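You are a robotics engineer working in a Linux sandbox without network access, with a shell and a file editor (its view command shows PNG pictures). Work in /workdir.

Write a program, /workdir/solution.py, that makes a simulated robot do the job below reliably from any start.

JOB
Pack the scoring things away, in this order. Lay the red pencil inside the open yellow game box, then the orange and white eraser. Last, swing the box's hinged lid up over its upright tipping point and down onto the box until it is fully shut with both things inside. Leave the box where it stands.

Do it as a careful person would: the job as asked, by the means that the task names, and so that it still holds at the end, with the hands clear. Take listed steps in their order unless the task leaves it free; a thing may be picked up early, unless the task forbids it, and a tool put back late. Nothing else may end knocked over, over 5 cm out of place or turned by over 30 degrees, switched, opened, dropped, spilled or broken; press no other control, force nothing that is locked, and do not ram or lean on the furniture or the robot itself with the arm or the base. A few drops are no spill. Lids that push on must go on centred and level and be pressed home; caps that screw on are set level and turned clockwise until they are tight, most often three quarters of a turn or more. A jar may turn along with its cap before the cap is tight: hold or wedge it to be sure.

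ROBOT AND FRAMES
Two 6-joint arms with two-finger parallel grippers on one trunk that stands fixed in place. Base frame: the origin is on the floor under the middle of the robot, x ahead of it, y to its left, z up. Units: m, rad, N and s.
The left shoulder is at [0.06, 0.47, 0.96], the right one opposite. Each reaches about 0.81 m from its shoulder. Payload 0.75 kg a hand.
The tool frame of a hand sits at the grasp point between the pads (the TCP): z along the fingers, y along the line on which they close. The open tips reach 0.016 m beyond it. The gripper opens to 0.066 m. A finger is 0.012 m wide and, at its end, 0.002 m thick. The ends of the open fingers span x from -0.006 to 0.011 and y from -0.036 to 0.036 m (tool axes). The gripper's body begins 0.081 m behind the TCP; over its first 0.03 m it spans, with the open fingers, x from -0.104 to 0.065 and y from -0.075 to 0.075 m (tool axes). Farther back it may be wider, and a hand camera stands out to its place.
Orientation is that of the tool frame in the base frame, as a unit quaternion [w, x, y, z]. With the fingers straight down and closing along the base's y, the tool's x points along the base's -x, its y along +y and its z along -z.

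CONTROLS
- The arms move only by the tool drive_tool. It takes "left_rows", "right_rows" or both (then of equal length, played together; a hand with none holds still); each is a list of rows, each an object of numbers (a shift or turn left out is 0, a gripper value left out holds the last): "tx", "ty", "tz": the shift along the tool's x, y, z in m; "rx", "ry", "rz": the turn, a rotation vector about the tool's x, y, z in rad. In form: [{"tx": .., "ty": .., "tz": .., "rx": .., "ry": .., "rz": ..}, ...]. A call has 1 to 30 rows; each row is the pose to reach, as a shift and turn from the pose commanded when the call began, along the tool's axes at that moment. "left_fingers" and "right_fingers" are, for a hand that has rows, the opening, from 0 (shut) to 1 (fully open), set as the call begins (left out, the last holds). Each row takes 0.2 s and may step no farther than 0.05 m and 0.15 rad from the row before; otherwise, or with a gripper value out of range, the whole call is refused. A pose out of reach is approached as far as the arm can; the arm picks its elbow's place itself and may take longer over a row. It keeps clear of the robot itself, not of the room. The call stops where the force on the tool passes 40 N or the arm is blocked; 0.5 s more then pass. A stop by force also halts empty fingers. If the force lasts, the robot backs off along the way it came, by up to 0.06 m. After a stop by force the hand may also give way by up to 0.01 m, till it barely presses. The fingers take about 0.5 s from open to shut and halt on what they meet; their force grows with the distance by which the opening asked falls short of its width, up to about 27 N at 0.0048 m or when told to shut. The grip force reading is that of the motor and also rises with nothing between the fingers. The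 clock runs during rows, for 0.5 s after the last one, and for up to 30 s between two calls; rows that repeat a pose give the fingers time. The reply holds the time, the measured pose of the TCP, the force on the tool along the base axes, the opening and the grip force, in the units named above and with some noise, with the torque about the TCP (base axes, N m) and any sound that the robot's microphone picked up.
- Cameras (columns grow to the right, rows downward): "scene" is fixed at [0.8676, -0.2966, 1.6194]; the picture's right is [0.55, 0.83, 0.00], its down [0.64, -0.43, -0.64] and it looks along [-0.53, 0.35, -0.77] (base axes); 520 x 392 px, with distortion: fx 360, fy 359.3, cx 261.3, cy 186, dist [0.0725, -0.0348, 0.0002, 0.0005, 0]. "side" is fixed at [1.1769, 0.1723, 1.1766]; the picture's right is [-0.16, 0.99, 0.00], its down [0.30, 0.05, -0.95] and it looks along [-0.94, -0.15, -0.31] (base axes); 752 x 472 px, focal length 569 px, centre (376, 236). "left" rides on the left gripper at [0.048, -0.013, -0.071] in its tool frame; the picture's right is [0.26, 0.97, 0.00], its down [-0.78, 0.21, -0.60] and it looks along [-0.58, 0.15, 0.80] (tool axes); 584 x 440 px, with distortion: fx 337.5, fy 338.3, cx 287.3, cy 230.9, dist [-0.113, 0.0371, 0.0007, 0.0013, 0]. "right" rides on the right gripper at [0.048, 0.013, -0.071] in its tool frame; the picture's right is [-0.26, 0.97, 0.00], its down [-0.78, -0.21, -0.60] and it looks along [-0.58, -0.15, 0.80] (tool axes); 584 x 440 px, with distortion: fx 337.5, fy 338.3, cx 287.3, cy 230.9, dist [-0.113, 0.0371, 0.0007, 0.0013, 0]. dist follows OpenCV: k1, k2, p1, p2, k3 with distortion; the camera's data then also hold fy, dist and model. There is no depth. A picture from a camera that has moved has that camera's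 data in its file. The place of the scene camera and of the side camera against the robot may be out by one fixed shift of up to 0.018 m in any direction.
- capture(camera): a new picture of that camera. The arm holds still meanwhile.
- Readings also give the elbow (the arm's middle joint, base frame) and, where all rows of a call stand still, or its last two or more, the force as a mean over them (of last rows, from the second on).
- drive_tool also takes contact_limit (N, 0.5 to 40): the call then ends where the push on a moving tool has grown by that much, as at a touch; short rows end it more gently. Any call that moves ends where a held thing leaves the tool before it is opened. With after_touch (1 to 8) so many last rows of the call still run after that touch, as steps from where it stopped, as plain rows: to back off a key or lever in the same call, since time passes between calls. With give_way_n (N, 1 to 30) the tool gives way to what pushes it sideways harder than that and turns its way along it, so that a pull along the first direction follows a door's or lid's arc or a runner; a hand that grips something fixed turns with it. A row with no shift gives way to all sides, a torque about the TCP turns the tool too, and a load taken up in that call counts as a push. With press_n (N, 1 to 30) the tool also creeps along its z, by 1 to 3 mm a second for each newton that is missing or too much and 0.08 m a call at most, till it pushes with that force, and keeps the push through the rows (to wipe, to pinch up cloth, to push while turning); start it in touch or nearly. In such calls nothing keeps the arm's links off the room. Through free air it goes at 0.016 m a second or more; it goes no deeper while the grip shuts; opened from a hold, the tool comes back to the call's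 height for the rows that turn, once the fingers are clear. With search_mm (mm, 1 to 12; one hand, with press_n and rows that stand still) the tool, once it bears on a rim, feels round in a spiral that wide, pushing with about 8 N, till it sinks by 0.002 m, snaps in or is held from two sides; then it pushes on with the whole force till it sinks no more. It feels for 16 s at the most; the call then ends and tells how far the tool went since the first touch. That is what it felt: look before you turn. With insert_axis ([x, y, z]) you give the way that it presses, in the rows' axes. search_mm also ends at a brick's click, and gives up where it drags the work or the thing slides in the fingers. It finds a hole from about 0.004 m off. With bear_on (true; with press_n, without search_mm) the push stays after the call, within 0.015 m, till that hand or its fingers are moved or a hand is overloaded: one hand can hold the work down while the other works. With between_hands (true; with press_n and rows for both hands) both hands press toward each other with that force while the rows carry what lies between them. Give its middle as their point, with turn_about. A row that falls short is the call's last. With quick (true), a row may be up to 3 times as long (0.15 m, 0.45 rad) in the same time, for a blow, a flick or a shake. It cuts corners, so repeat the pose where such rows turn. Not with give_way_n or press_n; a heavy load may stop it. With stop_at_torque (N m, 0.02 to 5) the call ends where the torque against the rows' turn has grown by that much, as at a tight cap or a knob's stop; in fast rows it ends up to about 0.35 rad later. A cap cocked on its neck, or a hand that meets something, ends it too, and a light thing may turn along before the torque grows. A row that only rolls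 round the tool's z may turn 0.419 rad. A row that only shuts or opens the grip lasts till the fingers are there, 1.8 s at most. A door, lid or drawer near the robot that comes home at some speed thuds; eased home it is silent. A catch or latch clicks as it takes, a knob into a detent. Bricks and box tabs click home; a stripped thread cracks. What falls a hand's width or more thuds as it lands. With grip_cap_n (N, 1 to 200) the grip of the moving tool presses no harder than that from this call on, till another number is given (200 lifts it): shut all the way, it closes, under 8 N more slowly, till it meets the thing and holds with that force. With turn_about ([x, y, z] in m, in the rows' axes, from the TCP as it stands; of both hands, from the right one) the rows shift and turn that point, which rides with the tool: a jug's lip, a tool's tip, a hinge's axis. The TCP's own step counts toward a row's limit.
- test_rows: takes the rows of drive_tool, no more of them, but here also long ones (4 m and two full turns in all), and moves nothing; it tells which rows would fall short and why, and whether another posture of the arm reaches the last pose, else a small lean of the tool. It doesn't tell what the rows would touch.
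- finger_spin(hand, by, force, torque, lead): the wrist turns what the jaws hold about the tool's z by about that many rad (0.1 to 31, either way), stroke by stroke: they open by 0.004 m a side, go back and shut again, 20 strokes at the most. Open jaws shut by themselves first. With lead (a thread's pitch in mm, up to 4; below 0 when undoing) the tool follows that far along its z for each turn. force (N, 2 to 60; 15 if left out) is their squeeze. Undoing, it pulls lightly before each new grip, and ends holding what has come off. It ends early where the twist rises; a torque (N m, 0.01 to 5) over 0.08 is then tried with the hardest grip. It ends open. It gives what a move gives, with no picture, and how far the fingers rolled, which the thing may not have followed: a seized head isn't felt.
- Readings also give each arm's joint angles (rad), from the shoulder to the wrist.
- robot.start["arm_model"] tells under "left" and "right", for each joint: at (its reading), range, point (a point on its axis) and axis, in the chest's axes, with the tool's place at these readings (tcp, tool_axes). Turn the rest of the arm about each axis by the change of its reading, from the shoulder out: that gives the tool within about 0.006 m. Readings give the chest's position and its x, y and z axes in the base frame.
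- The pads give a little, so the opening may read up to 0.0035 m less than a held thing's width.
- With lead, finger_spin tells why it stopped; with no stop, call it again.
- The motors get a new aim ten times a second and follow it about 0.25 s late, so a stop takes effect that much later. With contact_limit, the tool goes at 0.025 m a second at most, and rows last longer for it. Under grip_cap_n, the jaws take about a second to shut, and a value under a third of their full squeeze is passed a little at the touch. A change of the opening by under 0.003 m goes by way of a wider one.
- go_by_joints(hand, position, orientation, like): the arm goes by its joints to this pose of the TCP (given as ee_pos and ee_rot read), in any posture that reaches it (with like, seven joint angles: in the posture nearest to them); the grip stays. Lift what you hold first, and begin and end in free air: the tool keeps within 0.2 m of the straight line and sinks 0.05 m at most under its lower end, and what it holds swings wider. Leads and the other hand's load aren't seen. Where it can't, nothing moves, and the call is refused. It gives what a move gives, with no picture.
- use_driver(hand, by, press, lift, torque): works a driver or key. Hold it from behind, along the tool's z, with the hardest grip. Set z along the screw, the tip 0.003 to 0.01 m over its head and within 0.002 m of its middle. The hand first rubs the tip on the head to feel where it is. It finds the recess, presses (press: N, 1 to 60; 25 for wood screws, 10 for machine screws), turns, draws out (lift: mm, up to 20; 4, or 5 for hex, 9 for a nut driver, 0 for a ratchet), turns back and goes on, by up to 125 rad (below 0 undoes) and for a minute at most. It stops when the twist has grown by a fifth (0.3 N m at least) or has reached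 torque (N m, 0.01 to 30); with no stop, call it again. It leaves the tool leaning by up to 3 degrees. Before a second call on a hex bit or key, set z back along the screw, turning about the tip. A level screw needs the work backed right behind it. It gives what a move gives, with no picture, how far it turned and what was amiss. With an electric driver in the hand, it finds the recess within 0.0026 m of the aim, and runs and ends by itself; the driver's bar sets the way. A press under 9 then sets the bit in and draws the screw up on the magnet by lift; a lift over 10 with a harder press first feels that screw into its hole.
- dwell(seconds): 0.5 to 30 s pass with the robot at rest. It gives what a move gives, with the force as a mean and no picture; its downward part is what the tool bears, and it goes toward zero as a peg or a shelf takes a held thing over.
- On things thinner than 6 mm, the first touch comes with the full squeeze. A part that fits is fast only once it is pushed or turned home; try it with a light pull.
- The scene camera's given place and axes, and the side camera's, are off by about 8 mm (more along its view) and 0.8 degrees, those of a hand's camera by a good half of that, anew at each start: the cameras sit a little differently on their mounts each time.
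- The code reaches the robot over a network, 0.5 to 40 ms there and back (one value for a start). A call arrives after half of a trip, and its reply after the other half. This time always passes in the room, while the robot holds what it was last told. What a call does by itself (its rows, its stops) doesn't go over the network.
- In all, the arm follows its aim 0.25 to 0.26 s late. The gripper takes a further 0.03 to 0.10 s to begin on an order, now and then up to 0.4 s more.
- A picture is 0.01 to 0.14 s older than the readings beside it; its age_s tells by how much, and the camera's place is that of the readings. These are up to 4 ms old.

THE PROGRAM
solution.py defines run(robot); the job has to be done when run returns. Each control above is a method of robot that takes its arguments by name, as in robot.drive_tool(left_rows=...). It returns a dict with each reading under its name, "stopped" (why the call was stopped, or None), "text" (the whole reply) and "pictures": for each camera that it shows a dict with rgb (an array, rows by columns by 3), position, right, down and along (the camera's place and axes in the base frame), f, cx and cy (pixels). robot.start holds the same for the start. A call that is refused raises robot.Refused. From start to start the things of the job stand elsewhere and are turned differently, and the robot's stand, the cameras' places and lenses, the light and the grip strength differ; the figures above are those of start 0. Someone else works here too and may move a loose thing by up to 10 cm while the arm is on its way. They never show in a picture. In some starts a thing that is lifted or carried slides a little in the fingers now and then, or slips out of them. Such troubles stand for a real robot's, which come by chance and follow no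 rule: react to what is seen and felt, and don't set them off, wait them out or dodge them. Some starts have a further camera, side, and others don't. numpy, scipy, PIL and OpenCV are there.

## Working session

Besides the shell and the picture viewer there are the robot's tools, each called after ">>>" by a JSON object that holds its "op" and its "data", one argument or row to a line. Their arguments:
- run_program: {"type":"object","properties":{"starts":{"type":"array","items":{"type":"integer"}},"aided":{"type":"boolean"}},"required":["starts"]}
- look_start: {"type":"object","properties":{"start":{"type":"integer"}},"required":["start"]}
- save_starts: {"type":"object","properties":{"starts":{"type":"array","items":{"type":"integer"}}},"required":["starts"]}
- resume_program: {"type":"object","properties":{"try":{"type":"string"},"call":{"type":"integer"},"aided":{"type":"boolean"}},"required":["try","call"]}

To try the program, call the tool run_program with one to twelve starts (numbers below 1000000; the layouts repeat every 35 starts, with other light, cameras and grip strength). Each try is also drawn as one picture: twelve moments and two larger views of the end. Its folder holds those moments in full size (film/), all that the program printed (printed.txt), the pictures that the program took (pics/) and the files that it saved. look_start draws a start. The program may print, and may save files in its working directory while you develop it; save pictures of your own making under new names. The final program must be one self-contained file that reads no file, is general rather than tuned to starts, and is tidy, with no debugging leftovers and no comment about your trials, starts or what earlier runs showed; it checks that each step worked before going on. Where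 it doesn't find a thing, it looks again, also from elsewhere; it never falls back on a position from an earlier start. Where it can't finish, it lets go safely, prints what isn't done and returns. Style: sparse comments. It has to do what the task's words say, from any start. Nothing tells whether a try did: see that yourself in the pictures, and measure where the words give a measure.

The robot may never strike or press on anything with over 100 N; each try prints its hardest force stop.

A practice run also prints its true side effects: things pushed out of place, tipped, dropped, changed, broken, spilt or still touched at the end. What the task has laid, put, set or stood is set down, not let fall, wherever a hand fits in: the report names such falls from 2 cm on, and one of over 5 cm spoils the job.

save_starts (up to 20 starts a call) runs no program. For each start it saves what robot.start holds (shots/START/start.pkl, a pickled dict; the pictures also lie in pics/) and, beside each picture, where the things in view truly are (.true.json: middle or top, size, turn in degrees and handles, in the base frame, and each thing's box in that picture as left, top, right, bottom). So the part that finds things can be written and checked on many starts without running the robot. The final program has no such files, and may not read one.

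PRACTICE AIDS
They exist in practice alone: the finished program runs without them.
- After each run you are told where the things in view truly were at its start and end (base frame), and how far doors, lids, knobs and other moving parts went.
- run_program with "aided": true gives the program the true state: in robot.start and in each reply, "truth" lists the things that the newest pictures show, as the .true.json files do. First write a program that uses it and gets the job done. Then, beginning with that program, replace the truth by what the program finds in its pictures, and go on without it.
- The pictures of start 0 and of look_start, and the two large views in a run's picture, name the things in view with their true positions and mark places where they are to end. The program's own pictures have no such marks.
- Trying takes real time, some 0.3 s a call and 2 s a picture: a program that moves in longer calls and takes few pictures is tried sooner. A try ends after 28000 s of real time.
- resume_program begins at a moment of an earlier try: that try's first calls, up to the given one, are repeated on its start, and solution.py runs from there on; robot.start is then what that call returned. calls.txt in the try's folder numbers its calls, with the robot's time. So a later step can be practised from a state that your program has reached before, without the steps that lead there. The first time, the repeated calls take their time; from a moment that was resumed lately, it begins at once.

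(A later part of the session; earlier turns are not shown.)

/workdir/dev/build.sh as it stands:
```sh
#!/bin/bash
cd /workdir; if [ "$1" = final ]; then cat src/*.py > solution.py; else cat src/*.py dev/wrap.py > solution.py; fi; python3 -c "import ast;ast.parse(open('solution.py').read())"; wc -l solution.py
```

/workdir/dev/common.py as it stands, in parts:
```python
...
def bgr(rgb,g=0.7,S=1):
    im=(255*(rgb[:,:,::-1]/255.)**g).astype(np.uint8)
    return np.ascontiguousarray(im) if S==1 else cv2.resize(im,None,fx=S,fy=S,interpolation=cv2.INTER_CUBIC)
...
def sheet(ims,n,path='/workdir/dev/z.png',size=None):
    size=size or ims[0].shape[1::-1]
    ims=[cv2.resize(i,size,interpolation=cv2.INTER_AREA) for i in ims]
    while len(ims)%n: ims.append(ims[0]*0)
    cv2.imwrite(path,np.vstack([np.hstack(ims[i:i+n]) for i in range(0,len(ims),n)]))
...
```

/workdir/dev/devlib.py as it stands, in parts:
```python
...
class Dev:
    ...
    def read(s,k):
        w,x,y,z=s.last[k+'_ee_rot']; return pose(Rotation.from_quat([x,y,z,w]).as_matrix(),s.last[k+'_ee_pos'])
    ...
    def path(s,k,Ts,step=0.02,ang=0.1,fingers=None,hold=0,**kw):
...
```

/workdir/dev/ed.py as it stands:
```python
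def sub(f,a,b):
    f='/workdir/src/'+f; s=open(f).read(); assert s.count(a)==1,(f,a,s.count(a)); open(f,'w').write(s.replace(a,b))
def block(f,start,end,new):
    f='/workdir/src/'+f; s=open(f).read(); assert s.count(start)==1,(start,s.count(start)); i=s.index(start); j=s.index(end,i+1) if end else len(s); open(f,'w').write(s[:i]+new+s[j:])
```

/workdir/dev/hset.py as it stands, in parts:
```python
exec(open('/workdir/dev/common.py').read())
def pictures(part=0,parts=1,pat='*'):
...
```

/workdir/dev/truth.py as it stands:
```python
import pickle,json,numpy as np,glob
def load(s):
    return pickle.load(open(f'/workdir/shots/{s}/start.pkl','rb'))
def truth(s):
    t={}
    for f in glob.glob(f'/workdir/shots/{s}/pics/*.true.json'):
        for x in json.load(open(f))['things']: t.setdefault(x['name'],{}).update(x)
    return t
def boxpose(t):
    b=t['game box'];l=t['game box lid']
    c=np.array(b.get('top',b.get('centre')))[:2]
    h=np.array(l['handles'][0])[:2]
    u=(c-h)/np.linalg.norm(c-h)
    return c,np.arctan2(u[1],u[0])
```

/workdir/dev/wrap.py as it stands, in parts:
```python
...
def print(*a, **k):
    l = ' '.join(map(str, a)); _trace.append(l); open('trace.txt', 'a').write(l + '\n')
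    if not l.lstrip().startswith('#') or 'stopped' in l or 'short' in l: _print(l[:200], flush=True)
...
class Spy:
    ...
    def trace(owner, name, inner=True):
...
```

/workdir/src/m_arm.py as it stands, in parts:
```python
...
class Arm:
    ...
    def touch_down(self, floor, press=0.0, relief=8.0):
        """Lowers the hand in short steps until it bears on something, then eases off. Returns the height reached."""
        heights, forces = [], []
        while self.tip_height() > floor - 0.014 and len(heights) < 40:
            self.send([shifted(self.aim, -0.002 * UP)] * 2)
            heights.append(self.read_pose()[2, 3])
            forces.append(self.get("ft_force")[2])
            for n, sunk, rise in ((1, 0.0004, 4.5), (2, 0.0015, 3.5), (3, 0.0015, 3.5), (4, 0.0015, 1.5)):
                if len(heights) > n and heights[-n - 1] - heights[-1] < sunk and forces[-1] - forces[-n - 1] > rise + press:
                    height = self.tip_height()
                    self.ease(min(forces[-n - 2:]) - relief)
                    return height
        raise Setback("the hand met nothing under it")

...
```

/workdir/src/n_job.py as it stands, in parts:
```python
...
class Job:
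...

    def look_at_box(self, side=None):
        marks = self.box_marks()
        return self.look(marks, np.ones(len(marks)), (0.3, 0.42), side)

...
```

View /tmp/a.png

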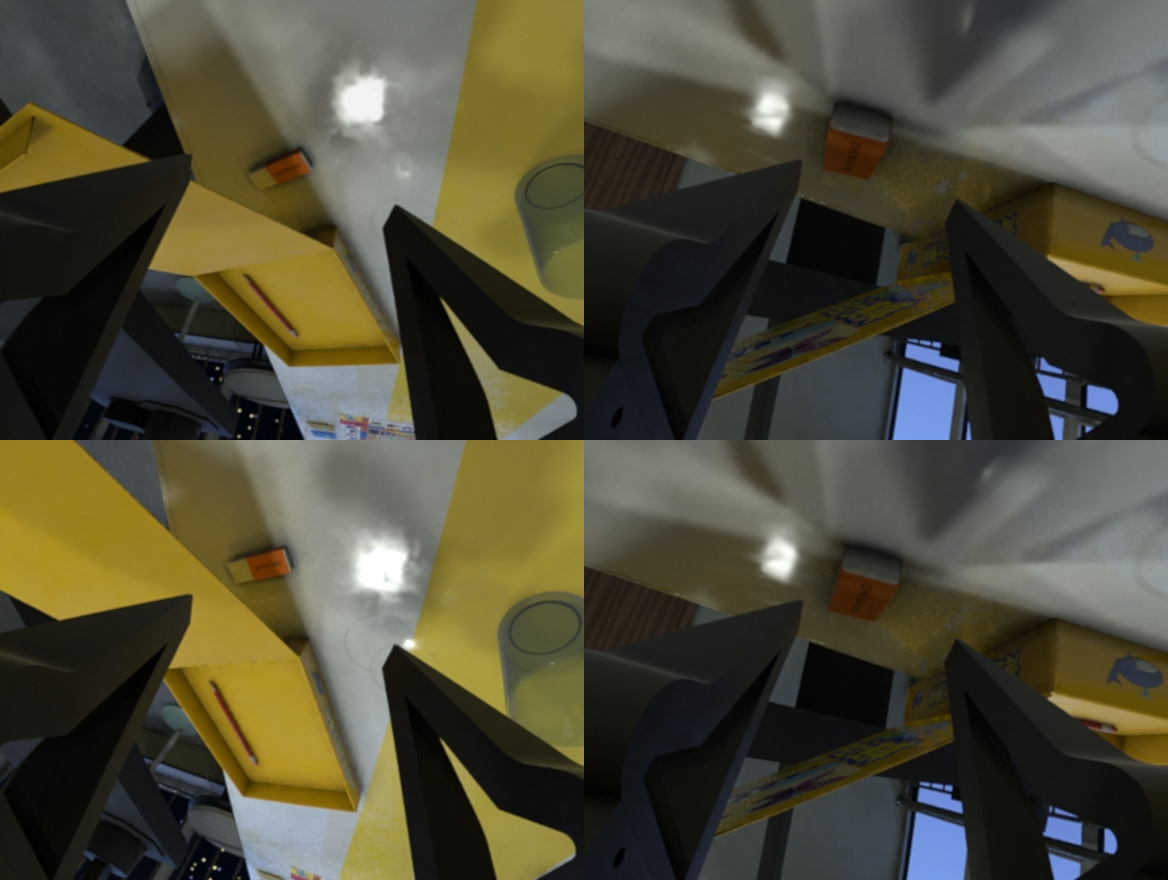

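View /workdir/runs/017_start156/film.png

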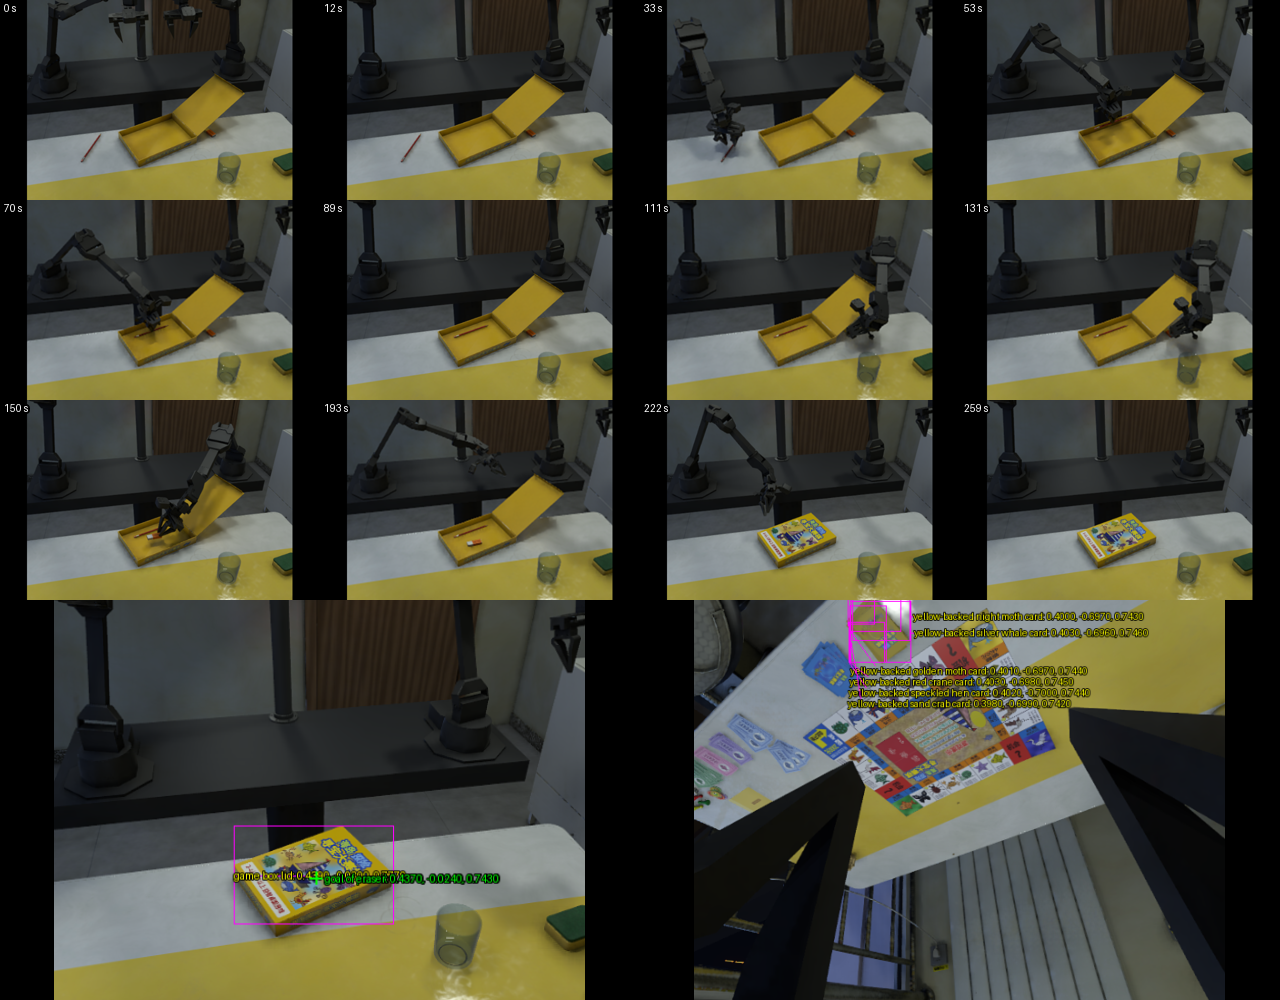

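```bash
cd /workdir; cat > dev/t1.py <<'EOF'
import re,glob,os,numpy as np
rows=[]
for d in sorted(glob.glob('runs/01[3-9]_start*')+glob.glob('runs/0[2-9]?_start*')):
    f=d+'/trace.txt' if os.path.exists(d+'/trace.txt') else d+'/printed.txt'
    L=open(f).read().split('\n')
    for i,l in enumerate(L):
        m=re.match(r'#(\d+) t\d+ touch_down \[([\d.]+)(.*?)\] -> ([\d.]+)',l)
        if m:
            kind='press' if m[3] else 'pick' if 'settle' in L[i+1] else 'lay'
            rows.append((kind,(float(m[4])-float(m[2]))*1e3,d[5:],int(m[1])))
for k in('pick','lay','press'):
    r=sorted([x[1:] for x in rows if x[0]==k]); v=np.array([x[0] for x in r])
    print(k,len(v),np.percentile(v,[0,5,25,50,75,95,100]).round(1)); print('  ',[(round(a,1),b,c) for a,b,c in r[-8:]]); print('  ',[(round(a,1),b,c) for a,b,c in r[:3]])
EOF
python3 dev/t1.py
```

```text
pick 137 [-3.3 -1.6  0.5  1.7  3.1  6.2 11.7]
   [(6.2, '016_start90', 142), (6.4, '014_start30', 20), (6.6, '016_start102', 71), (6.7, '015_start94', 75), (6.7, '016_start75', 21), (11.5, '017_start156', 68), (11.5, '017_start156', 84), (11.7, '015_start86', 62)]
   [(-3.3, '015_start87', 26), (-3.2, '014_start25', 83), (-3.0, '017_start172', 23)]
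lay 131 [-3.7 -1.3  0.1  1.5  3.1  6.  14.8]
   [(5.8, '016_start90', 118), (6.3, '013_start45', 96), (6.7, '014_start34', 84), (7.2, '016_start125', 179), (7.6, '014_start31', 94), (7.7, '016_start81', 140), (13.1, '017_start156', 100), (14.8, '015_start86', 77)]
   [(-3.7, '017_start157', 49), (-3.2, '013_start4', 47), (-2.7, '015_start87', 48)]
press 56 [-1.4 -1.2  0.1  0.9  2.1  3.4  5.1]
   [(2.5, '015_start83', 203), (2.6, '016_start102', 132), (2.9, '013_start8', 125), (3.3, '013_start9', 136), (3.4, '015_start87', 132), (3.5, '017_start125', 229), (3.8, '017_start158', 123), (5.1, '016_start90', 200)]
   [(-1.4, '016_start75', 126), (-1.3, '015_start71', 133), (-1.3, '016_start74', 134)]
```

```bash
cd /workdir; cat > dev/t2.py <<'EOF'
import re,glob,os,pickle,sys,numpy as np
out=[]
for d in sorted(glob.glob('runs/01[3-9]_start*')+glob.glob('runs/0[2-9]?_start*')):
    f=d+'/trace.txt' if os.path.exists(d+'/trace.txt') else d+'/printed.txt'
    if not os.path.exists(d+'/log.pkl'): continue
    D=pickle.load(open(d+'/log.pkl','rb')); M={m['n']:m for m in D['moves']}
    L=open(f).read().split('\n')
    for i,l in enumerate(L):
        m=re.match(r'#(\d+) t\d+ touch_down \[([\d.]+)(.*?)\] -> ([\d.]+)',l)
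        if m:
            kind='press' if m[3] else 'pick' if 'settle' in L[i+1] else 'lay'
            n=int(m[1]); seq=[]
            while n in M and ('touch_down' in M[n]['who']): 
                if 'ease' not in M[n]['who']: seq.insert(0,M[n])
                n-=1
            s=seq[0]['side']
            z=np.array([x['r'][s+'_ee_pos'][2] for x in seq]); F=np.array([x['r'][s+'_ft_force'] for x in seq])
            out.append((kind,(float(m[4])-float(m[2]))*1e3,d[5:],int(m[1]),z,F,np.array(seq[-1]['r'][s+'_ee_pos']),s))
pickle.dump(out,open('/tmp/touch.pkl','wb'))
np.set_printoptions(precision=1,suppress=True,linewidth=250)
for o in sorted(out,key=lambda o:-o[1])[:22]:
    sh=np.array([0.06,0.47 if o[7]=='left' else -0.47])
    print(o[0],'%.1f'%o[1],o[2],o[3],'r%.2f'%np.linalg.norm(o[6][:2]-sh),'dz',(np.diff(o[4])*1e3)[-7:],'F',o[5][-8:,2])
EOF
python3 dev/t2.py
```

```text
lay 14.8 015_start86 77 r0.65 dz [-1.7 -0.7  0.2 -0.4] F [ 7.5  6.4  7.4  7.9 10. ]
lay 13.1 017_start156 100 r0.62 dz [-2.7  0.1 -1.4 -0.4  0. ] F [ 6.5  7.6  6.6  6.1  8.3 10.4]
pick 11.7 015_start86 62 r0.46 dz [ 0.1 -0.4 -0.1] F [-7.6 -4.6 -5.3 -1.7]
pick 11.5 017_start156 68 r0.46 dz [-0.4 -0.3  0. ] F [-7.3 -8.3 -6.3 -4. ]
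pick 11.5 017_start156 84 r0.47 dz [-0.2 -0.4] F [-8.  -5.9 -4.4]
lay 7.7 016_start81 140 r0.56 dz [-1.3 -2.2 -2.5 -2.5 -0.5 -0.1 -0.1] F [ 7.6  7.4  7.5  7.2  7.3  9.5 10.6 13.7]
lay 7.6 014_start31 94 r0.61 dz [-0.1  0.  -1.1 -1.5 -1.1  0.   0.1] F [ 5.1  6.9  7.3  8.2  8.4  8.4 10.4 12. ]
lay 7.2 016_start125 179 r0.65 dz [-2.  -1.3 -3.  -0.1 -0.1 -0.4 -0.4] F [ 5.2  4.4  4.   6.2  8.2  9.1  9.  10.8]
lay 6.7 014_start34 84 r0.57 dz [-1.9 -1.3 -5.  -0.1  0.  -0.2] F [4.4 4.8 4.2 4.6 5.6 6.6 8.8]
pick 6.7 015_start94 75 r0.60 dz [-2.6 -1.8 -2.1 -1.   0.   0. ] F [ 7.4  7.   6.5  7.2  7.   8.1 10.8]
pick 6.7 016_start75 21 r0.51 dz [-1.7 -2.2 -1.4 -0.1  0. ] F [ 5.6  6.3  6.1  7.4  9.6 11.5]
pick 6.6 016_start102 71 r0.52 dz [-1.9 -2.1 -3.2 -0.2  0. ] F [4.8 5.4 5.2 4.6 7.  9.5]
pick 6.4 014_start30 20 r0.33 dz [-2.7 -1.4 -1.7  0. ] F [ 6.2  6.5  6.6 10.6 19.9]
lay 6.3 013_start45 96 r0.65 dz [-1.1 -1.4 -1.9 -0.2 -0.6  0.2] F [4.8 4.9 5.2 5.7 6.5 6.8 9.4]
pick 6.2 016_start90 142 r0.33 dz [-1.6 -2.2 -1.  -0.1] F [ 5.6  6.4  6.  10.6 15.6]
pick 6.1 015_start83 140 r0.53 dz [-2.9 -1.9 -3.  -0.1 -0.1] F [ 6.1  6.2  5.1  6.5  9.9 11.6]
pick 6.0 014_start21 72 r0.59 dz [-1.7 -2.2 -3.3 -2.1  0.   0.   0. ] F [ 4.8  4.5  5.2  5.7  7.7  9.3 11.2 13.9]
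lay 5.8 016_start90 118 r0.63 dz [-1.8 -2.4 -2.7 -1.8  0.1 -0.2 -0.4] F [4.2 4.1 4.4 4.4 5.6 4.3 5.2 8.6]
lay 5.7 015_start88 85 r0.53 dz [-1.6 -2.  -2.5 -1.6 -0.4  0. ] F [5.1 4.5 5.4 3.7 4.8 6.  9.1]
pick 5.6 013_start45 78 r0.65 dz [-1.8 -2.9 -1.9 -0.1  0.2  0.1 -0.1] F [ 5.9  6.3  4.7  5.5  7.   4.5  8.9 11.4]
pick 5.6 014_start28 31 r0.51 dz [-3.4 -2.  -2.2 -1.8  0.  -0.1] F [ 5.7  5.1  6.4  5.9  7.5  9.7 13.5]
lay 5.5 016_start125 135 r0.63 dz [-3.1 -0.5 -1.5  0.   0.  -0.1 -0.1] F [ 3.9  4.3  3.9  7.1  8.2  8.5  9.3 12.4]
```

```bash
cd /workdir; python3 - <<'EOF'
import pickle,numpy as np
np.set_printoptions(precision=1,suppress=True,linewidth=250)
out=pickle.load(open('/tmp/touch.pkl','rb'))
for o in sorted(out,key=lambda o:o[5][-1,2])[:22]:
    sh=np.array([0.06,0.47 if o[7]=='left' else -0.47])
    print(o[0],'%.1f'%o[1],o[2],o[3],'r%.2f'%np.linalg.norm(o[6][:2]-sh),'dz',(np.diff(o[4])*1e3)[-7:],'F',o[5][-8:,2])
print(np.percentile([o[5][-1,2] for o in out],[5,25,50,75,95,100]), np.percentile([o[5][:,2].min() for o in out],[0,2,5,25,50,75,95,100]))
print()
for o in sorted(out,key=lambda o:o[5][:,2].min())[:12]:
    sh=np.array([0.06,0.47 if o[7]=='left' else -0.47])
    print(o[0],'%.1f'%o[1],o[2],o[3],'r%.2f'%np.linalg.norm(o[6][:2]-sh),'dz',(np.diff(o[4])*1e3)[-9:],'F',o[5][-10:,2])
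EOF
```

```text
pick 11.5 017_start156 84 r0.47 dz [-0.2 -0.4] F [-8.  -5.9 -4.4]
pick 11.5 017_start156 68 r0.46 dz [-0.4 -0.3  0. ] F [-7.3 -8.3 -6.3 -4. ]
pick 11.7 015_start86 62 r0.46 dz [ 0.1 -0.4 -0.1] F [-7.6 -4.6 -5.3 -1.7]
lay 2.2 015_start82 38 r0.57 dz [-1.7 -2.1 -5.  -0.3 -3.9 -0.6 -0.8] F [5.  4.9 4.9 4.7 5.4 3.6 4.5 7.2]
pick 4.0 016_start79 72 r0.58 dz [-2.5 -1.2 -4.4 -1.1  0. ] F [4.8 4.6 4.2 4.3 6.5 7.9]
lay 0.2 013_start6 120 r0.57 dz [-3.5  0.1 -3.  -3.8 -0.3 -0.1 -0.1] F [4.6 4.8 4.8 4.1 4.4 6.6 7.5 8.1]
lay 1.2 013_start8 88 r0.66 dz [-1.5 -3.4 -6.2 -0.7 -3.2  0.4  0. ] F [4.9 4.6 4.2 4.8 5.6 4.3 4.7 8.3]
lay 1.1 014_start58 53 r0.63 dz [-1.4 -2.8 -1.4 -2.2 -0.8 -0.2 -0.1] F [5.6 5.3 5.1 4.8 4.5 6.1 7.3 8.3]
lay 0.5 014_start68 184 r0.60 dz [-1.3 -2.7 -1.1 -5.1 -1.  -0.1 -0.2] F [5.4 4.8 4.5 4.7 4.6 5.6 7.4 8.4]
lay 1.1 016_start70 102 r0.64 dz [-3.  -0.4 -1.8 -0.1  0.   0.2  0. ] F [4.9 4.  4.6 6.5 7.8 7.4 7.7 8.4]
pick 0.5 017_start172 140 r0.57 dz [-1.7 -4.4  0.  -1.8 -1.7 -1.4  0. ] F [4.7 5.  4.8 4.5 5.5 4.7 6.8 8.4]
lay 0.2 014_start21 43 r0.54 dz [-2.7 -2.1 -2.8 -2.2 -1.4 -0.1 -0.1] F [5.9 5.1 4.5 4.6 4.3 4.8 4.7 8.5]
lay 5.8 016_start90 118 r0.63 dz [-1.8 -2.4 -2.7 -1.8  0.1 -0.2 -0.4] F [4.2 4.1 4.4 4.4 5.6 4.3 5.2 8.6]
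lay 0.8 013_start11 84 r0.53 dz [-2.1 -1.8 -2.1 -1.8 -2.5 -0.5 -0.2] F [4.4 4.8 4.4 4.1 4.8 4.2 6.1 8.7]
lay 5.1 014_start21 91 r0.59 dz [-2.1 -1.8 -4.7 -0.4 -0.2 -0.1 -0.1] F [5.8 5.3 5.3 6.1 5.2 7.1 8.7 8.7]
press 2.0 014_start28 133 r0.64 dz [-0.9 -2.  -4.5 -0.3 -0.3 -0.2  0.2] F [4.9 5.3 5.3 4.8 5.4 6.8 8.7 8.7]
lay 5.1 016_start79 89 r0.63 dz [-2.5 -0.6 -3.8 -0.2 -0.2 -0.4] F [3.8 4.3 4.3 4.4 6.3 7.5 8.7]
pick 1.6 017_start125 126 r0.54 dz [-2.5 -2.4 -3.5 -2.5 -0.2  0. ] F [4.1 4.1 5.1 4.6 4.4 6.8 8.7]
lay 2.8 013_start33 163 r0.57 dz [-0.6 -2.9 -0.8 -3.  -1.1  0.  -0.2] F [4.1 5.2 5.3 4.9 5.  6.4 7.1 8.8]
press 1.6 014_start22 130 r0.63 dz [-3.5 -0.8 -3.1  0.   0.  -0.1  0.1] F [5.1 4.1 5.1 5.  6.3 6.2 7.7 8.8]
lay 6.7 014_start34 84 r0.57 dz [-1.9 -1.3 -5.  -0.1  0.  -0.2] F [4.4 4.8 4.2 4.6 5.6 6.6 8.8]
lay 0.7 013_start3 92 r0.59 dz [-1.1 -3.  -1.  -3.  -3.2  0.   0. ] F [5.5 5.  5.5 5.  5.3 5.3 4.5 8.9]
[ 8.7 10.  11.  12.6 16.2 19.9] [-8.3  3.1  3.5  4.1  4.5  5.   5.8  8.9]

pick 11.5 017_start156 68 r0.46 dz [-0.4 -0.3  0. ] F [-7.3 -8.3 -6.3 -4. ]
pick 11.5 017_start156 84 r0.47 dz [-0.2 -0.4] F [-8.  -5.9 -4.4]
pick 11.7 015_start86 62 r0.46 dz [ 0.1 -0.4 -0.1] F [-7.6 -4.6 -5.3 -1.7]
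lay 1.3 017_start160 162 r0.59 dz [-1.1 -0.7 -1.5 -1.7 -1.2 -4.  -0.8 -0.1 -0.5] F [2.4 1.9 4.2 4.1 5.  5.3 4.6 6.  6.5 9.3]
lay 1.4 015_start61 89 r0.60 dz [-1.8 -2.1 -0.9 -3.3 -1.7 -0.5 -0.2 -0.1 -0.1] F [2.7 4.2 3.7 4.5 3.8 4.8 5.8 4.8 6.3 8.9]
lay 1.1 013_start9 40 r0.53 dz [-3.9 -4.2 -1.6 -1.2 -2.5 -1.1 -0.4  0.2] F [5.1 3.  4.6 5.5 5.2 5.5 6.  7.2 9.3]
lay 1.1 016_start70 102 r0.64 dz [-3.2 -2.8 -3.  -0.4 -1.8 -0.1  0.   0.2  0. ] F [3.1 4.9 4.9 4.  4.6 6.5 7.8 7.4 7.7 8.4]
press 0.1 013_start6 161 r0.62 dz [-2.6 -1.8 -1.5 -1.6 -2.1  0.1 -0.1 -0.3  0. ] F [ 5.5  4.5  4.5  4.4  4.8  5.4  6.6  9.5  9.9 10.3]
lay -0.6 014_start61 46 r0.55 dz [-3.1 -2.3 -2.9 -1.5 -2.6 -2.7 -0.4  0.   0. ] F [ 4.7  4.5  5.   4.9  4.7  3.2  4.8  7.7  7.9 10.7]
lay -0.8 016_start76 44 r0.51 dz [-2.9 -1.6 -3.1 -2.  -1.8 -1.7 -0.6  0. ] F [4.8 4.  4.7 3.2 4.5 5.1 5.1 6.1 9.1]
lay 1.4 016_start73 51 r0.55 dz [-3.4 -0.2 -1.3 -3.1 -2.1 -1.7 -3.3 -0.4  0. ] F [5.5 5.  3.3 4.5 4.9 4.8 5.5 6.  7.4 9.8]
press -0.7 016_start73 140 r0.52 dz [-0.2 -1.9 -2.9 -1.1 -0.4 -2.  -0.6 -0.1 -0.1] F [ 4.1  4.8  5.6  3.3  4.8  4.6  6.3  9.4  9.8 14.1]
```

```bash
cd /workdir; cat > /tmp/e1.py <<'EOF'
exec(open('dev/ed.py').read())
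sub('m_arm.py','''            for n, sunk, rise in ((1, 0.0004, 4.5), (2, 0.0015, 3.5), (3, 0.0015, 3.5), (4, 0.0015, 1.5)):
                if len(heights) > n and heights[-n - 1] - heights[-1] < sunk and forces[-1] - forces[-n - 1] > rise + press:
''','''            # The joints' friction alone can stall the hand and read as this much.
            if forces[-1] < 7.5:
                continue
            for n, sunk, rise in ((1, 0.0004, 4.5), (2, 0.0015, 3.5), (3, 0.0015, 3.5), (4, 0.0015, 1.5)):
                if len(heights) > n and heights[-n - 1] - heights[-1] < sunk and forces[-1] - forces[-n - 1] > rise + press:
''')
EOF
python3 /tmp/e1.py; dev/build.sh; sed -n '/def touch_down/,$p' src/m_arm.py
```

```text
1712 solution.py
    def touch_down(self, floor, press=0.0, relief=8.0):
        """Lowers the hand in short steps until it bears on something, then eases off. Returns the height reached."""
        heights, forces = [], []
        while self.tip_height() > floor - 0.014 and len(heights) < 40:
            self.send([shifted(self.aim, -0.002 * UP)] * 2)
            heights.append(self.read_pose()[2, 3])
            forces.append(self.get("ft_force")[2])
            # The joints' friction alone can stall the hand and read as this much.
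            if forces[-1] < 7.5:
                continue
            for n, sunk, rise in ((1, 0.0004, 4.5), (2, 0.0015, 3.5), (3, 0.0015, 3.5), (4, 0.0015, 1.5)):
                if len(heights) > n and heights[-n - 1] - heights[-1] < sunk and forces[-1] - forces[-n - 1] > rise + press:
                    height = self.tip_height()
                    self.ease(min(forces[-n - 2:]) - relief)
                    return height
        raise Setback("the hand met nothing under it")

    def ease(self, force):
        """Aims higher until the force reads no more than this or the hand lifts; friction keeps up the push till then."""
        height = self.read_pose()[2, 3]
        for _ in range(4):
            excess = self.get("ft_force")[2] - force
            if excess < 2.5 or self.read_pose()[2, 3] > height + 0.0004:
                break
            self.send([shifted(self.aim, np.clip(excess / 3000, 0.002, 0.007) * UP)] * 2)
```

>>> {"op": "run_program", "data": {
  "starts": [191,175,176,177,178,179,180,181,183,184,186,187]
}}

```text
start 191: the program ran to its end; ended at 271 s after 145 calls; force stops 0; side effects: none; picture: runs/018_start191/film.png
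truly, at the start (base frame, m): pencil middle [0.426, -0.299, 0.744], turned 154.0 degrees; game box top [0.433, -0.019, 0.743], turned 20.0 degrees; eraser middle [0.428, 0.221, 0.746], turned -156.0 degrees; game box lid middle [0.344, 0.232, 0.85], turned to 150.0 degrees (shut 0.0, open 150.0)
truly, at the end (base frame, m): pencil middle [0.393, -0.034, 0.748], turned 104.0 degrees; game box top [0.442, -0.031, 0.743], turned 15.0 degrees; eraser middle [0.484, -0.07, 0.75], turned -77.0 degrees; game box lid middle [0.444, -0.037, 0.777], turned to -0.0 degrees (shut 0.0, open 150.0); yellow-backed silver whale card middle [0.403, -0.696, 0.746]; yellow-backed white egret card middle [0.404, -0.697, 0.745]; yellow-backed golden moth card middle [0.401, -0.697, 0.744]; yellow-backed red crane card middle [0.403, -0.698, 0.745]; yellow-backed night moth card middle [0.4, -0.697, 0.743]; yellow-backed speckled hen card middle [0.402, -0.7, 0.744]; yellow-backed sand crab card middle [0.398, -0.699, 0.742]
truly, parts that move: game box lid turns from 0 (shut) to 150 (open) degrees: 150 at the start, -0 to 150 on the way, -0 at the end; dial turns from 0 (shut) to 355 (open) degrees: 0 at the start, 0 to 0 on the way, 0 at the end
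side True used False
END t 270.7 calls 145 pics 15 cpu 28

start 175: the program ran to its end; ended at 219 s after 133 calls; force stops 0; side effects: none; picture: runs/018_start175/film.png
truly, at the start (base frame, m): pencil middle [0.521, -0.299, 0.744], turned -90.0 degrees; game box top [0.475, -0.082, 0.743], turned 86.0 degrees; eraser middle [0.543, 0.094, 0.746], turned -127.0 degrees; game box lid middle [0.209, -0.066, 0.85], turned to 150.0 degrees (shut 0.0, open 150.0)
truly, at the end (base frame, m): pencil middle [0.47, -0.117, 0.748], turned -2.0 degrees; game box top [0.479, -0.078, 0.743], turned 87.0 degrees; eraser middle [0.405, -0.05, 0.75], turned 176.0 degrees; game box lid middle [0.485, -0.078, 0.777], turned to -0.0 degrees (shut 0.0, open 150.0); yellow-backed silver whale card middle [0.403, -0.597, 0.746]; yellow-backed red crane card middle [0.402, -0.598, 0.745]; yellow-backed speckled hen card middle [0.401, -0.6, 0.744]; yellow-backed starfish card middle [0.406, -0.603, 0.742]; yellow-backed dark blue hen card middle [0.405, -0.604, 0.741]; blue-backed golden carp card middle [0.404, -0.702, 0.746]
truly, parts that move: game box lid turns from 0 (shut) to 150 (open) degrees: 150 at the start, -0 to 150 on the way, -0 at the end
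side True used True
pencil: the pencil has moved
END t 219.3 calls 133 pics 23 cpu 34

start 176: the program ran to its end; ended at 234 s after 140 calls; force stops 0; side effects: none; picture: runs/018_start176/film.png
truly, at the start (base frame, m): pencil middle [0.339, -0.159, 0.744], turned 165.0 degrees; game box top [0.458, -0.041, 0.743], turned -139.0 degrees; eraser middle [0.571, 0.139, 0.746], turned 124.0 degrees; game box lid middle [0.632, -0.243, 0.85], turned to 150.0 degrees (shut 0.0, open 150.0)
truly, at the end (base frame, m): game box top [0.456, -0.037, 0.743], turned -141.0 degrees; game box lid middle [0.453, -0.032, 0.777], turned to -0.0 degrees (shut 0.0, open 150.0)
truly, parts that move: game box lid turns from 0 (shut) to 150 (open) degrees: 150 at the start, -0 to 150 on the way, -0 at the end; dial turns from 0 (shut) to 355 (open) degrees: 0 at the start, 0 to 0 on the way, 0 at the end
side True used True
END t 233.7 calls 140 pics 21 cpu 30

start 177: the program ran to its end; ended at 261 s after 156 calls; force stops 0; side effects: none; picture: runs/018_start177/film.png
truly, at the start (base frame, m): pencil middle [0.409, -0.406, 0.744], turned -75.0 degrees; game box top [0.515, -0.028, 0.743], turned 58.0 degrees; eraser middle [0.504, 0.284, 0.746], turned 151.0 degrees; game box lid middle [0.29, 0.113, 0.85], turned to 150.0 degrees (shut 0.0, open 150.0)
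truly, at the end (base frame, m): pencil middle [0.522, -0.025, 0.748], turned 103.0 degrees; game box top [0.509, -0.026, 0.743], turned 56.0 degrees; eraser middle [0.458, -0.005, 0.75], turned 100.0 degrees; game box lid middle [0.514, -0.029, 0.777], turned to -0.0 degrees (shut 0.0, open 150.0); yellow-backed silver whale card middle [0.403, -0.597, 0.746]; yellow-backed red crane card middle [0.402, -0.598, 0.745]; yellow-backed speckled hen card middle [0.401, -0.6, 0.744]; yellow-backed starfish card middle [0.406, -0.603, 0.742]; yellow-backed dark blue hen card middle [0.405, -0.604, 0.741]; blue-backed grey heron card middle [0.407, -0.694, 0.744]; blue-backed golden carp card middle [0.404, -0.702, 0.746]; blue-backed green carp card middle [0.407, -0.698, 0.745]; blue-backed green snail card middle [0.405, -0.692, 0.742]; blue-backed golden pheasant card middle [0.407, -0.703, 0.745]; blue-backed blue whale card middle [0.402, -0.693, 0.741]; blue-backed pink moth card middle [0.399, -0.697, 0.74]
truly, parts that move: game box lid turns from 0 (shut) to 150 (open) degrees: 150 at the start, -0 to 150 on the way, -0 at the end; dial turns from 0 (shut) to 355 (open) degrees: 0 at the start, 0 to 0 on the way, 0 at the end
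side True used True
END t 261.3 calls 156 pics 22 cpu 33

start 178: the program ran to its end; ended at 221 s after 131 calls; force stops 0; side effects: none; picture: runs/018_start178/film.png
truly, at the start (base frame, m): pencil middle [0.273, -0.113, 0.744], turned 129.0 degrees; game box top [0.457, -0.035, 0.743], turned -135.0 degrees; eraser middle [0.482, 0.142, 0.746], turned 97.0 degrees; game box lid middle [0.646, -0.223, 0.85], turned to 150.0 degrees (shut 0.0, open 150.0)
truly, at the end (base frame, m): pencil middle [0.422, -0.059, 0.748], turned 134.0 degrees; game box top [0.457, -0.028, 0.743], turned -136.0 degrees; eraser middle [0.426, 0.024, 0.75], turned 133.0 degrees; game box lid middle [0.453, -0.024, 0.777], turned to -0.0 degrees (shut 0.0, open 150.0)
truly, parts that move: game box lid turns from 0 (shut) to 150 (open) degrees: 150 at the start, -0 to 150 on the way, -0 at the end; dial turns from 0 (shut) to 355 (open) degrees: 0 at the start, 0 to 0 on the way, 0 at the end
side True used False
END t 221.1 calls 131 pics 15 cpu 22

start 179: the program ran to its end; ended at 250 s after 134 calls; force stops 0; side effects: none; picture: runs/018_start179/film.png
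truly, at the start (base frame, m): pencil middle [0.325, -0.351, 0.744], turned -161.0 degrees; game box top [0.387, 0.068, 0.743], turned -138.0 degrees; eraser middle [0.331, 0.286, 0.746], turned -162.0 degrees; game box lid middle [0.565, -0.13, 0.85], turned to 150.0 degrees (shut 0.0, open 150.0); game box middle [0.387, 0.068, 0.758], turned -138.0 degrees
truly, at the end (base frame, m): pencil middle [0.401, 0.078, 0.748], turned -2.0 degrees; game box top [0.396, 0.065, 0.743], turned -136.0 degrees; eraser middle [0.426, 0.017, 0.75], turned -2.0 degrees; game box lid middle [0.392, 0.069, 0.777], turned to -0.0 degrees (shut 0.0, open 150.0); yellow-backed silver whale card middle [0.303, -0.596, 0.746]; yellow-backed golden moth card middle [0.301, -0.597, 0.744]; yellow-backed starfish card middle [0.307, -0.603, 0.742]; blue-backed grey heron card middle [0.308, -0.694, 0.744]; blue-backed green carp card middle [0.308, -0.698, 0.745]; blue-backed golden carp card middle [0.305, -0.702, 0.746]; blue-backed green snail card middle [0.306, -0.692, 0.742]; blue-backed golden pheasant card middle [0.307, -0.703, 0.745]
truly, parts that move: game box lid turns from 0 (shut) to 150 (open) degrees: 150 at the start, -0 to 150 on the way, -0 at the end; dial turns from 0 (shut) to 355 (open) degrees: 0 at the start, 0 to 0 on the way, 0 at the end
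side True used False
END t 249.8 calls 134 pics 15 cpu 23

start 180: the program ran to its end; ended at 227 s after 138 calls; force stops 0; side effects: none; picture: runs/018_start180/film.png
truly, at the start (base frame, m): pencil middle [0.467, -0.171, 0.744], turned -52.0 degrees; game box top [0.498, 0.077, 0.743], turned 115.0 degrees; eraser middle [0.392, 0.316, 0.746], turned 143.0 degrees; game box lid middle [0.256, -0.034, 0.85], turned to 150.0 degrees (shut 0.0, open 150.0); yellow-backed silver whale card middle [0.353, -0.446, 0.746]; yellow-backed red crane card middle [0.353, -0.448, 0.745]; yellow-backed golden moth card middle [0.351, -0.447, 0.744]; yellow-backed speckled hen card middle [0.352, -0.45, 0.744]; yellow-backed night moth card middle [0.35, -0.447, 0.743]; yellow-backed sand crab card middle [0.348, -0.449, 0.742]; yellow-backed turtle card middle [0.346, -0.451, 0.741]; yellow-backed starfish card middle [0.357, -0.453, 0.742]; yellow-backed purple crab card middle [0.344, -0.449, 0.74]; yellow-backed dark blue hen card middle [0.356, -0.454, 0.741]; blue-backed golden carp card middle [0.355, -0.552, 0.746]; blue-backed green carp card middle [0.358, -0.548, 0.745]
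truly, at the end (base frame, m): game box top [0.501, 0.072, 0.743], turned 115.0 degrees; game box lid middle [0.507, 0.075, 0.777], turned to -0.0 degrees (shut 0.0, open 150.0); blue-backed golden carp card middle [0.355, -0.552, 0.746]; blue-backed golden pheasant card middle [0.357, -0.553, 0.745]; blue-backed green carp card middle [0.358, -0.548, 0.745]; blue-backed brown snail card middle [0.358, -0.556, 0.744]; blue-backed grey heron card middle [0.358, -0.544, 0.744]; yellow-backed silver whale card middle [0.353, -0.446, 0.746]; yellow-backed starfish card middle [0.357, -0.453, 0.742]
truly, parts that move: game box lid turns from 0 (shut) to 150 (open) degrees: 150 at the start, -0 to 150 on the way, -0 at the end; dial turns from 0 (shut) to 355 (open) degrees: 0 at the start, 0 to 0 on the way, 0 at the end
side True used True
END t 227.2 calls 138 pics 21 cpu 32

start 181: the program ran to its end; ended at 232 s after 140 calls; force stops 0; side effects: none; picture: runs/018_start181/film.png
truly, at the start (base frame, m): pencil middle [0.518, -0.37, 0.744], turned 143.0 degrees; game box top [0.497, -0.161, 0.743], turned 95.0 degrees; eraser middle [0.437, 0.044, 0.746], turned 79.0 degrees; game box lid middle [0.232, -0.186, 0.85], turned to 150.0 degrees (shut 0.0, open 150.0)
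truly, at the end (base frame, m): game box top [0.496, -0.156, 0.743], turned 96.0 degrees; eraser middle [0.562, -0.13, 0.75], turned 7.0 degrees; game box lid middle [0.502, -0.156, 0.777], turned to -0.0 degrees (shut 0.0, open 150.0)
truly, parts that move: game box lid turns from 0 (shut) to 150 (open) degrees: 150 at the start, -0 to 150 on the way, -0 at the end; dial turns from 0 (shut) to 355 (open) degrees: 0 at the start, 0 to 0 on the way, 0 at the end
side True used True
END t 232.2 calls 140 pics 21 cpu 32

start 183: the program ran to its end; ended at 207 s after 122 calls; force stops 0; side effects: none; picture: runs/018_start183/film.png
truly, at the start (base frame, m): pencil middle [0.532, -0.375, 0.744], turned 30.0 degrees; game box top [0.5, -0.108, 0.743], turned 80.0 degrees; eraser middle [0.544, 0.123, 0.746], turned 12.0 degrees; game box lid middle [0.238, -0.064, 0.85], turned to 150.0 degrees (shut 0.0, open 150.0)
truly, at the end (base frame, m): pencil middle [0.505, -0.146, 0.748], turned -8.0 degrees; game box top [0.501, -0.103, 0.743], turned 81.0 degrees; eraser middle [0.449, -0.042, 0.75], turned -12.0 degrees; game box lid middle [0.507, -0.104, 0.777], turned to -0.0 degrees (shut 0.0, open 150.0)
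truly, parts that move: game box lid turns from 0 (shut) to 150 (open) degrees: 150 at the start, -0 to 150 on the way, -0 at the end; dial turns from 0 (shut) to 355 (open) degrees: 0 at the start, 0 to 0 on the way, 0 at the end
side True used False
pencil: the pencil has moved
END t 206.9 calls 122 pics 17 cpu 25

start 184: the program ran to its end; ended at 232 s after 136 calls; force stops 0; side effects: none; picture: runs/018_start184/film.png
truly, at the start (base frame, m): pencil middle [0.379, -0.306, 0.744], turned 46.0 degrees; game box top [0.466, -0.076, 0.743], turned 91.0 degrees; eraser middle [0.578, 0.203, 0.746], turned 67.0 degrees; game box lid middle [0.2, -0.082, 0.85], turned to 150.0 degrees (shut 0.0, open 150.0); game box middle [0.466, -0.076, 0.758], turned 91.0 degrees
truly, at the end (base frame, m): pencil middle [0.461, -0.116, 0.748], turned -178.0 degrees; game box top [0.467, -0.075, 0.743], turned 91.0 degrees; eraser middle [0.422, -0.028, 0.75], turned 1.0 degrees; game box lid middle [0.473, -0.075, 0.777], turned to -0.0 degrees (shut 0.0, open 150.0); yellow-backed silver whale card middle [0.403, -0.597, 0.746]; yellow-backed red crane card middle [0.402, -0.598, 0.745]; yellow-backed speckled hen card middle [0.401, -0.6, 0.744]; yellow-backed starfish card middle [0.406, -0.603, 0.742]; yellow-backed dark blue hen card middle [0.405, -0.604, 0.741]; blue-backed grey heron card middle [0.407, -0.694, 0.744]; blue-backed golden carp card middle [0.404, -0.702, 0.746]; blue-backed green snail card middle [0.405, -0.692, 0.742]; blue-backed green carp card middle [0.407, -0.698, 0.745]; blue-backed blue whale card middle [0.402, -0.693, 0.741]; blue-backed golden pheasant card middle [0.407, -0.703, 0.745]
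truly, parts that move: game box lid turns from 0 (shut) to 150 (open) degrees: 150 at the start, -0 to 150 on the way, -0 at the end
side True used False
pencil: the pencil has moved
END t 231.7 calls 136 pics 17 cpu 27

start 186: the program ran to its end; ended at 238 s after 135 calls; force stops 0; side effects: none; picture: runs/018_start186/film.png
truly, at the start (base frame, m): pencil middle [0.417, -0.302, 0.744], turned -10.0 degrees; game box top [0.457, 0.019, 0.743], turned 88.0 degrees; eraser middle [0.424, 0.236, 0.746], turned 179.0 degrees; game box lid middle [0.191, 0.026, 0.85], turned to 150.0 degrees (shut 0.0, open 150.0)
truly, at the end (base frame, m): pencil middle [0.453, -0.015, 0.748], turned 179.0 degrees; game box top [0.458, 0.025, 0.743], turned 88.0 degrees; eraser middle [0.405, 0.066, 0.75], turned 178.0 degrees; game box lid middle [0.464, 0.025, 0.777], turned to -0.0 degrees (shut 0.0, open 150.0); yellow-backed silver whale card middle [0.303, -0.596, 0.746]; yellow-backed starfish card middle [0.307, -0.603, 0.742]; blue-backed grey heron card middle [0.308, -0.694, 0.744]; blue-backed green carp card middle [0.308, -0.698, 0.745]; blue-backed green snail card middle [0.306, -0.692, 0.742]; blue-backed golden carp card middle [0.305, -0.702, 0.746]; blue-backed golden pheasant card middle [0.307, -0.703, 0.745]; blue-backed brown snail card middle [0.308, -0.706, 0.744]
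truly, parts that move: game box lid turns from 0 (shut) to 150 (open) degrees: 150 at the start, -0 to 150 on the way, -0 at the end
side True used False
END t 238.2 calls 135 pics 15 cpu 25

start 187: the program ran to its end; ended at 226 s after 130 calls; force stops 0; side effects: none; picture: runs/018_start187/film.png
truly, at the start (base frame, m): pencil middle [0.49, -0.222, 0.744], turned 48.0 degrees; game box top [0.405, 0.051, 0.743], turned -123.0 degrees; eraser middle [0.443, 0.269, 0.746], turned -141.0 degrees; game box lid middle [0.629, -0.092, 0.85], turned to 150.0 degrees (shut 0.0, open 150.0); game box middle [0.405, 0.051, 0.758], turned -123.0 degrees
truly, at the end (base frame, m): game box top [0.407, 0.051, 0.743], turned -123.0 degrees; game box lid middle [0.402, 0.054, 0.777], turned to -0.0 degrees (shut 0.0, open 150.0); blue-backed golden carp card middle [0.354, -0.552, 0.746]; blue-backed green carp card middle [0.357, -0.548, 0.745]; blue-backed grey heron card middle [0.357, -0.544, 0.744]; blue-backed green snail card middle [0.355, -0.542, 0.742]; yellow-backed silver whale card middle [0.353, -0.447, 0.746]; yellow-backed golden moth card middle [0.35, -0.447, 0.744]; yellow-backed starfish card middle [0.356, -0.453, 0.742]; yellow-backed sand crab card middle [0.347, -0.449, 0.742]; yellow-backed turtle card middle [0.345, -0.451, 0.741]
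truly, parts that move: game box lid turns from 0 (shut) to 150 (open) degrees: 150 at the start, -0 to 150 on the way, -0 at the end; dial turns from 0 (shut) to 355 (open) degrees: 0 at the start, 0 to 0 on the way, 0 at the end
side True used True
END t 226.3 calls 130 pics 21 cpu 31
```

```bash
cd /workdir; cat > dev/chk.py <<'EOF'
exec(open('/workdir/dev/common.py').read())
ims=[]
for d in sys.argv[1:]:
    D=pickle.load(open('runs/'+d+'/log.pkl','rb')); L=D['log']
    k=max(i for i,e in enumerate(L) if 'look_at' in e['tag'] and 'look_at_box' not in e['tag'])
    for e in (L[k],L[-1]):
        im=bgr(cv2.imread('runs/'+d+'/'+e['file'])[:,:,::-1]); cv2.putText(im,d,(5,30),0,1,(0,255,0),2); ims.append(im)
sheet(ims,4,'/tmp/a.png',(330,248))
EOF
python3 dev/chk.py 017_start158 018_start176 018_start180 018_start181 018_start187 017_start153; ls runs/018_start191; tail -5 runs/018_start191/calls.txt; grep -E 'observe|find_lid|settle|heard' runs/018_start191/trace.txt | cut -c1-150
```

```text
c000.png
c001.png
c002.png
c003.png
c004.png
c005.png
c006.png
c007.png
c008.png
c009.png
c010.png
c011.png
c012.png
c013.png
c014.png
calls.txt
film
film.png
log.pkl
pics
printed.txt
solution.py
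trace.txt
141 259.8 s drive_tool
142 261.8 s drive_tool
143 265.3 s drive_tool
144 265.3 s capture
145 270.7 s drive_tool
#4 t7 observe [scene] -> fit(209 0.82 n398)  box 0.394 0.114 288.2 lid 148.9 c001 g[]
#6 t14 observe [right] -> fit(59 0.87 n106)  box 0.392 0.117 288.3 lid 148.9 c002 g[]
#10 t27 observe [right] -> None  box 0.392 0.117 288.3 lid 148.9 c003 g[]
#23 t41 settle [right, 0.7400] -> 0.0005 
#27 t51 observe [scene] -> fit(202 0.83 n385)  box 0.393 0.117 288.2 lid 148.9 c004 g[]
#49 t76 observe [right] -> fit(112 0.82 n219)  box 0.397 0.109 288.6 lid 148.9 c005 g[]
#51 t84 observe [scene] -> fit(208 0.82 n398)  box 0.398 0.109 288.5 lid 148.9 c006 g[]
#53 t91 observe [left] -> fit(56 0.71 n144)  box 0.394 0.108 289.0 lid 149.2 c007 g[]
#57 t104 observe [left] -> fit(29 0.75 n72)  box 0.388 0.110 289.4 lid 149.4 c008 g[]
#79 t127 settle [left, 0.7400] -> 0.0023 
#84 t140 observe [scene] -> None  box 0.388 0.110 289.3 lid 149.4 c009 g[]
#84 t140 find_lid [[scene]] -> False  box 0.388 0.110 289.3 lid 149.4 c009 g[]
#105 t170 observe [left] -> fit(126 0.85 n234)  box 0.395 0.105 286.1 lid 149.5 c010 g[]
#109 t187 observe [right] -> fit(187 0.79 n384)  box 0.396 0.104 286.2 lid 149.5 c011 g[]
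#114 t206 observe [right] -> fit(58 0.77 n125)  box 0.395 0.103 286.3 lid 149.6 c012 g[[0.69, 0.2]]
   #122 g/swing/follow/send heard: click
#123 t234 find_lid [[scene]] -> True  box 0.400 0.106 285.7 lid 0.5 c013 g[[0.68, 0.2]]
#144 t265 observe [right] -> fit(101 0.87 n187)  box 0.403 0.107 285.5 lid -0.2 c014 g[[0.68, 0.2]]
```

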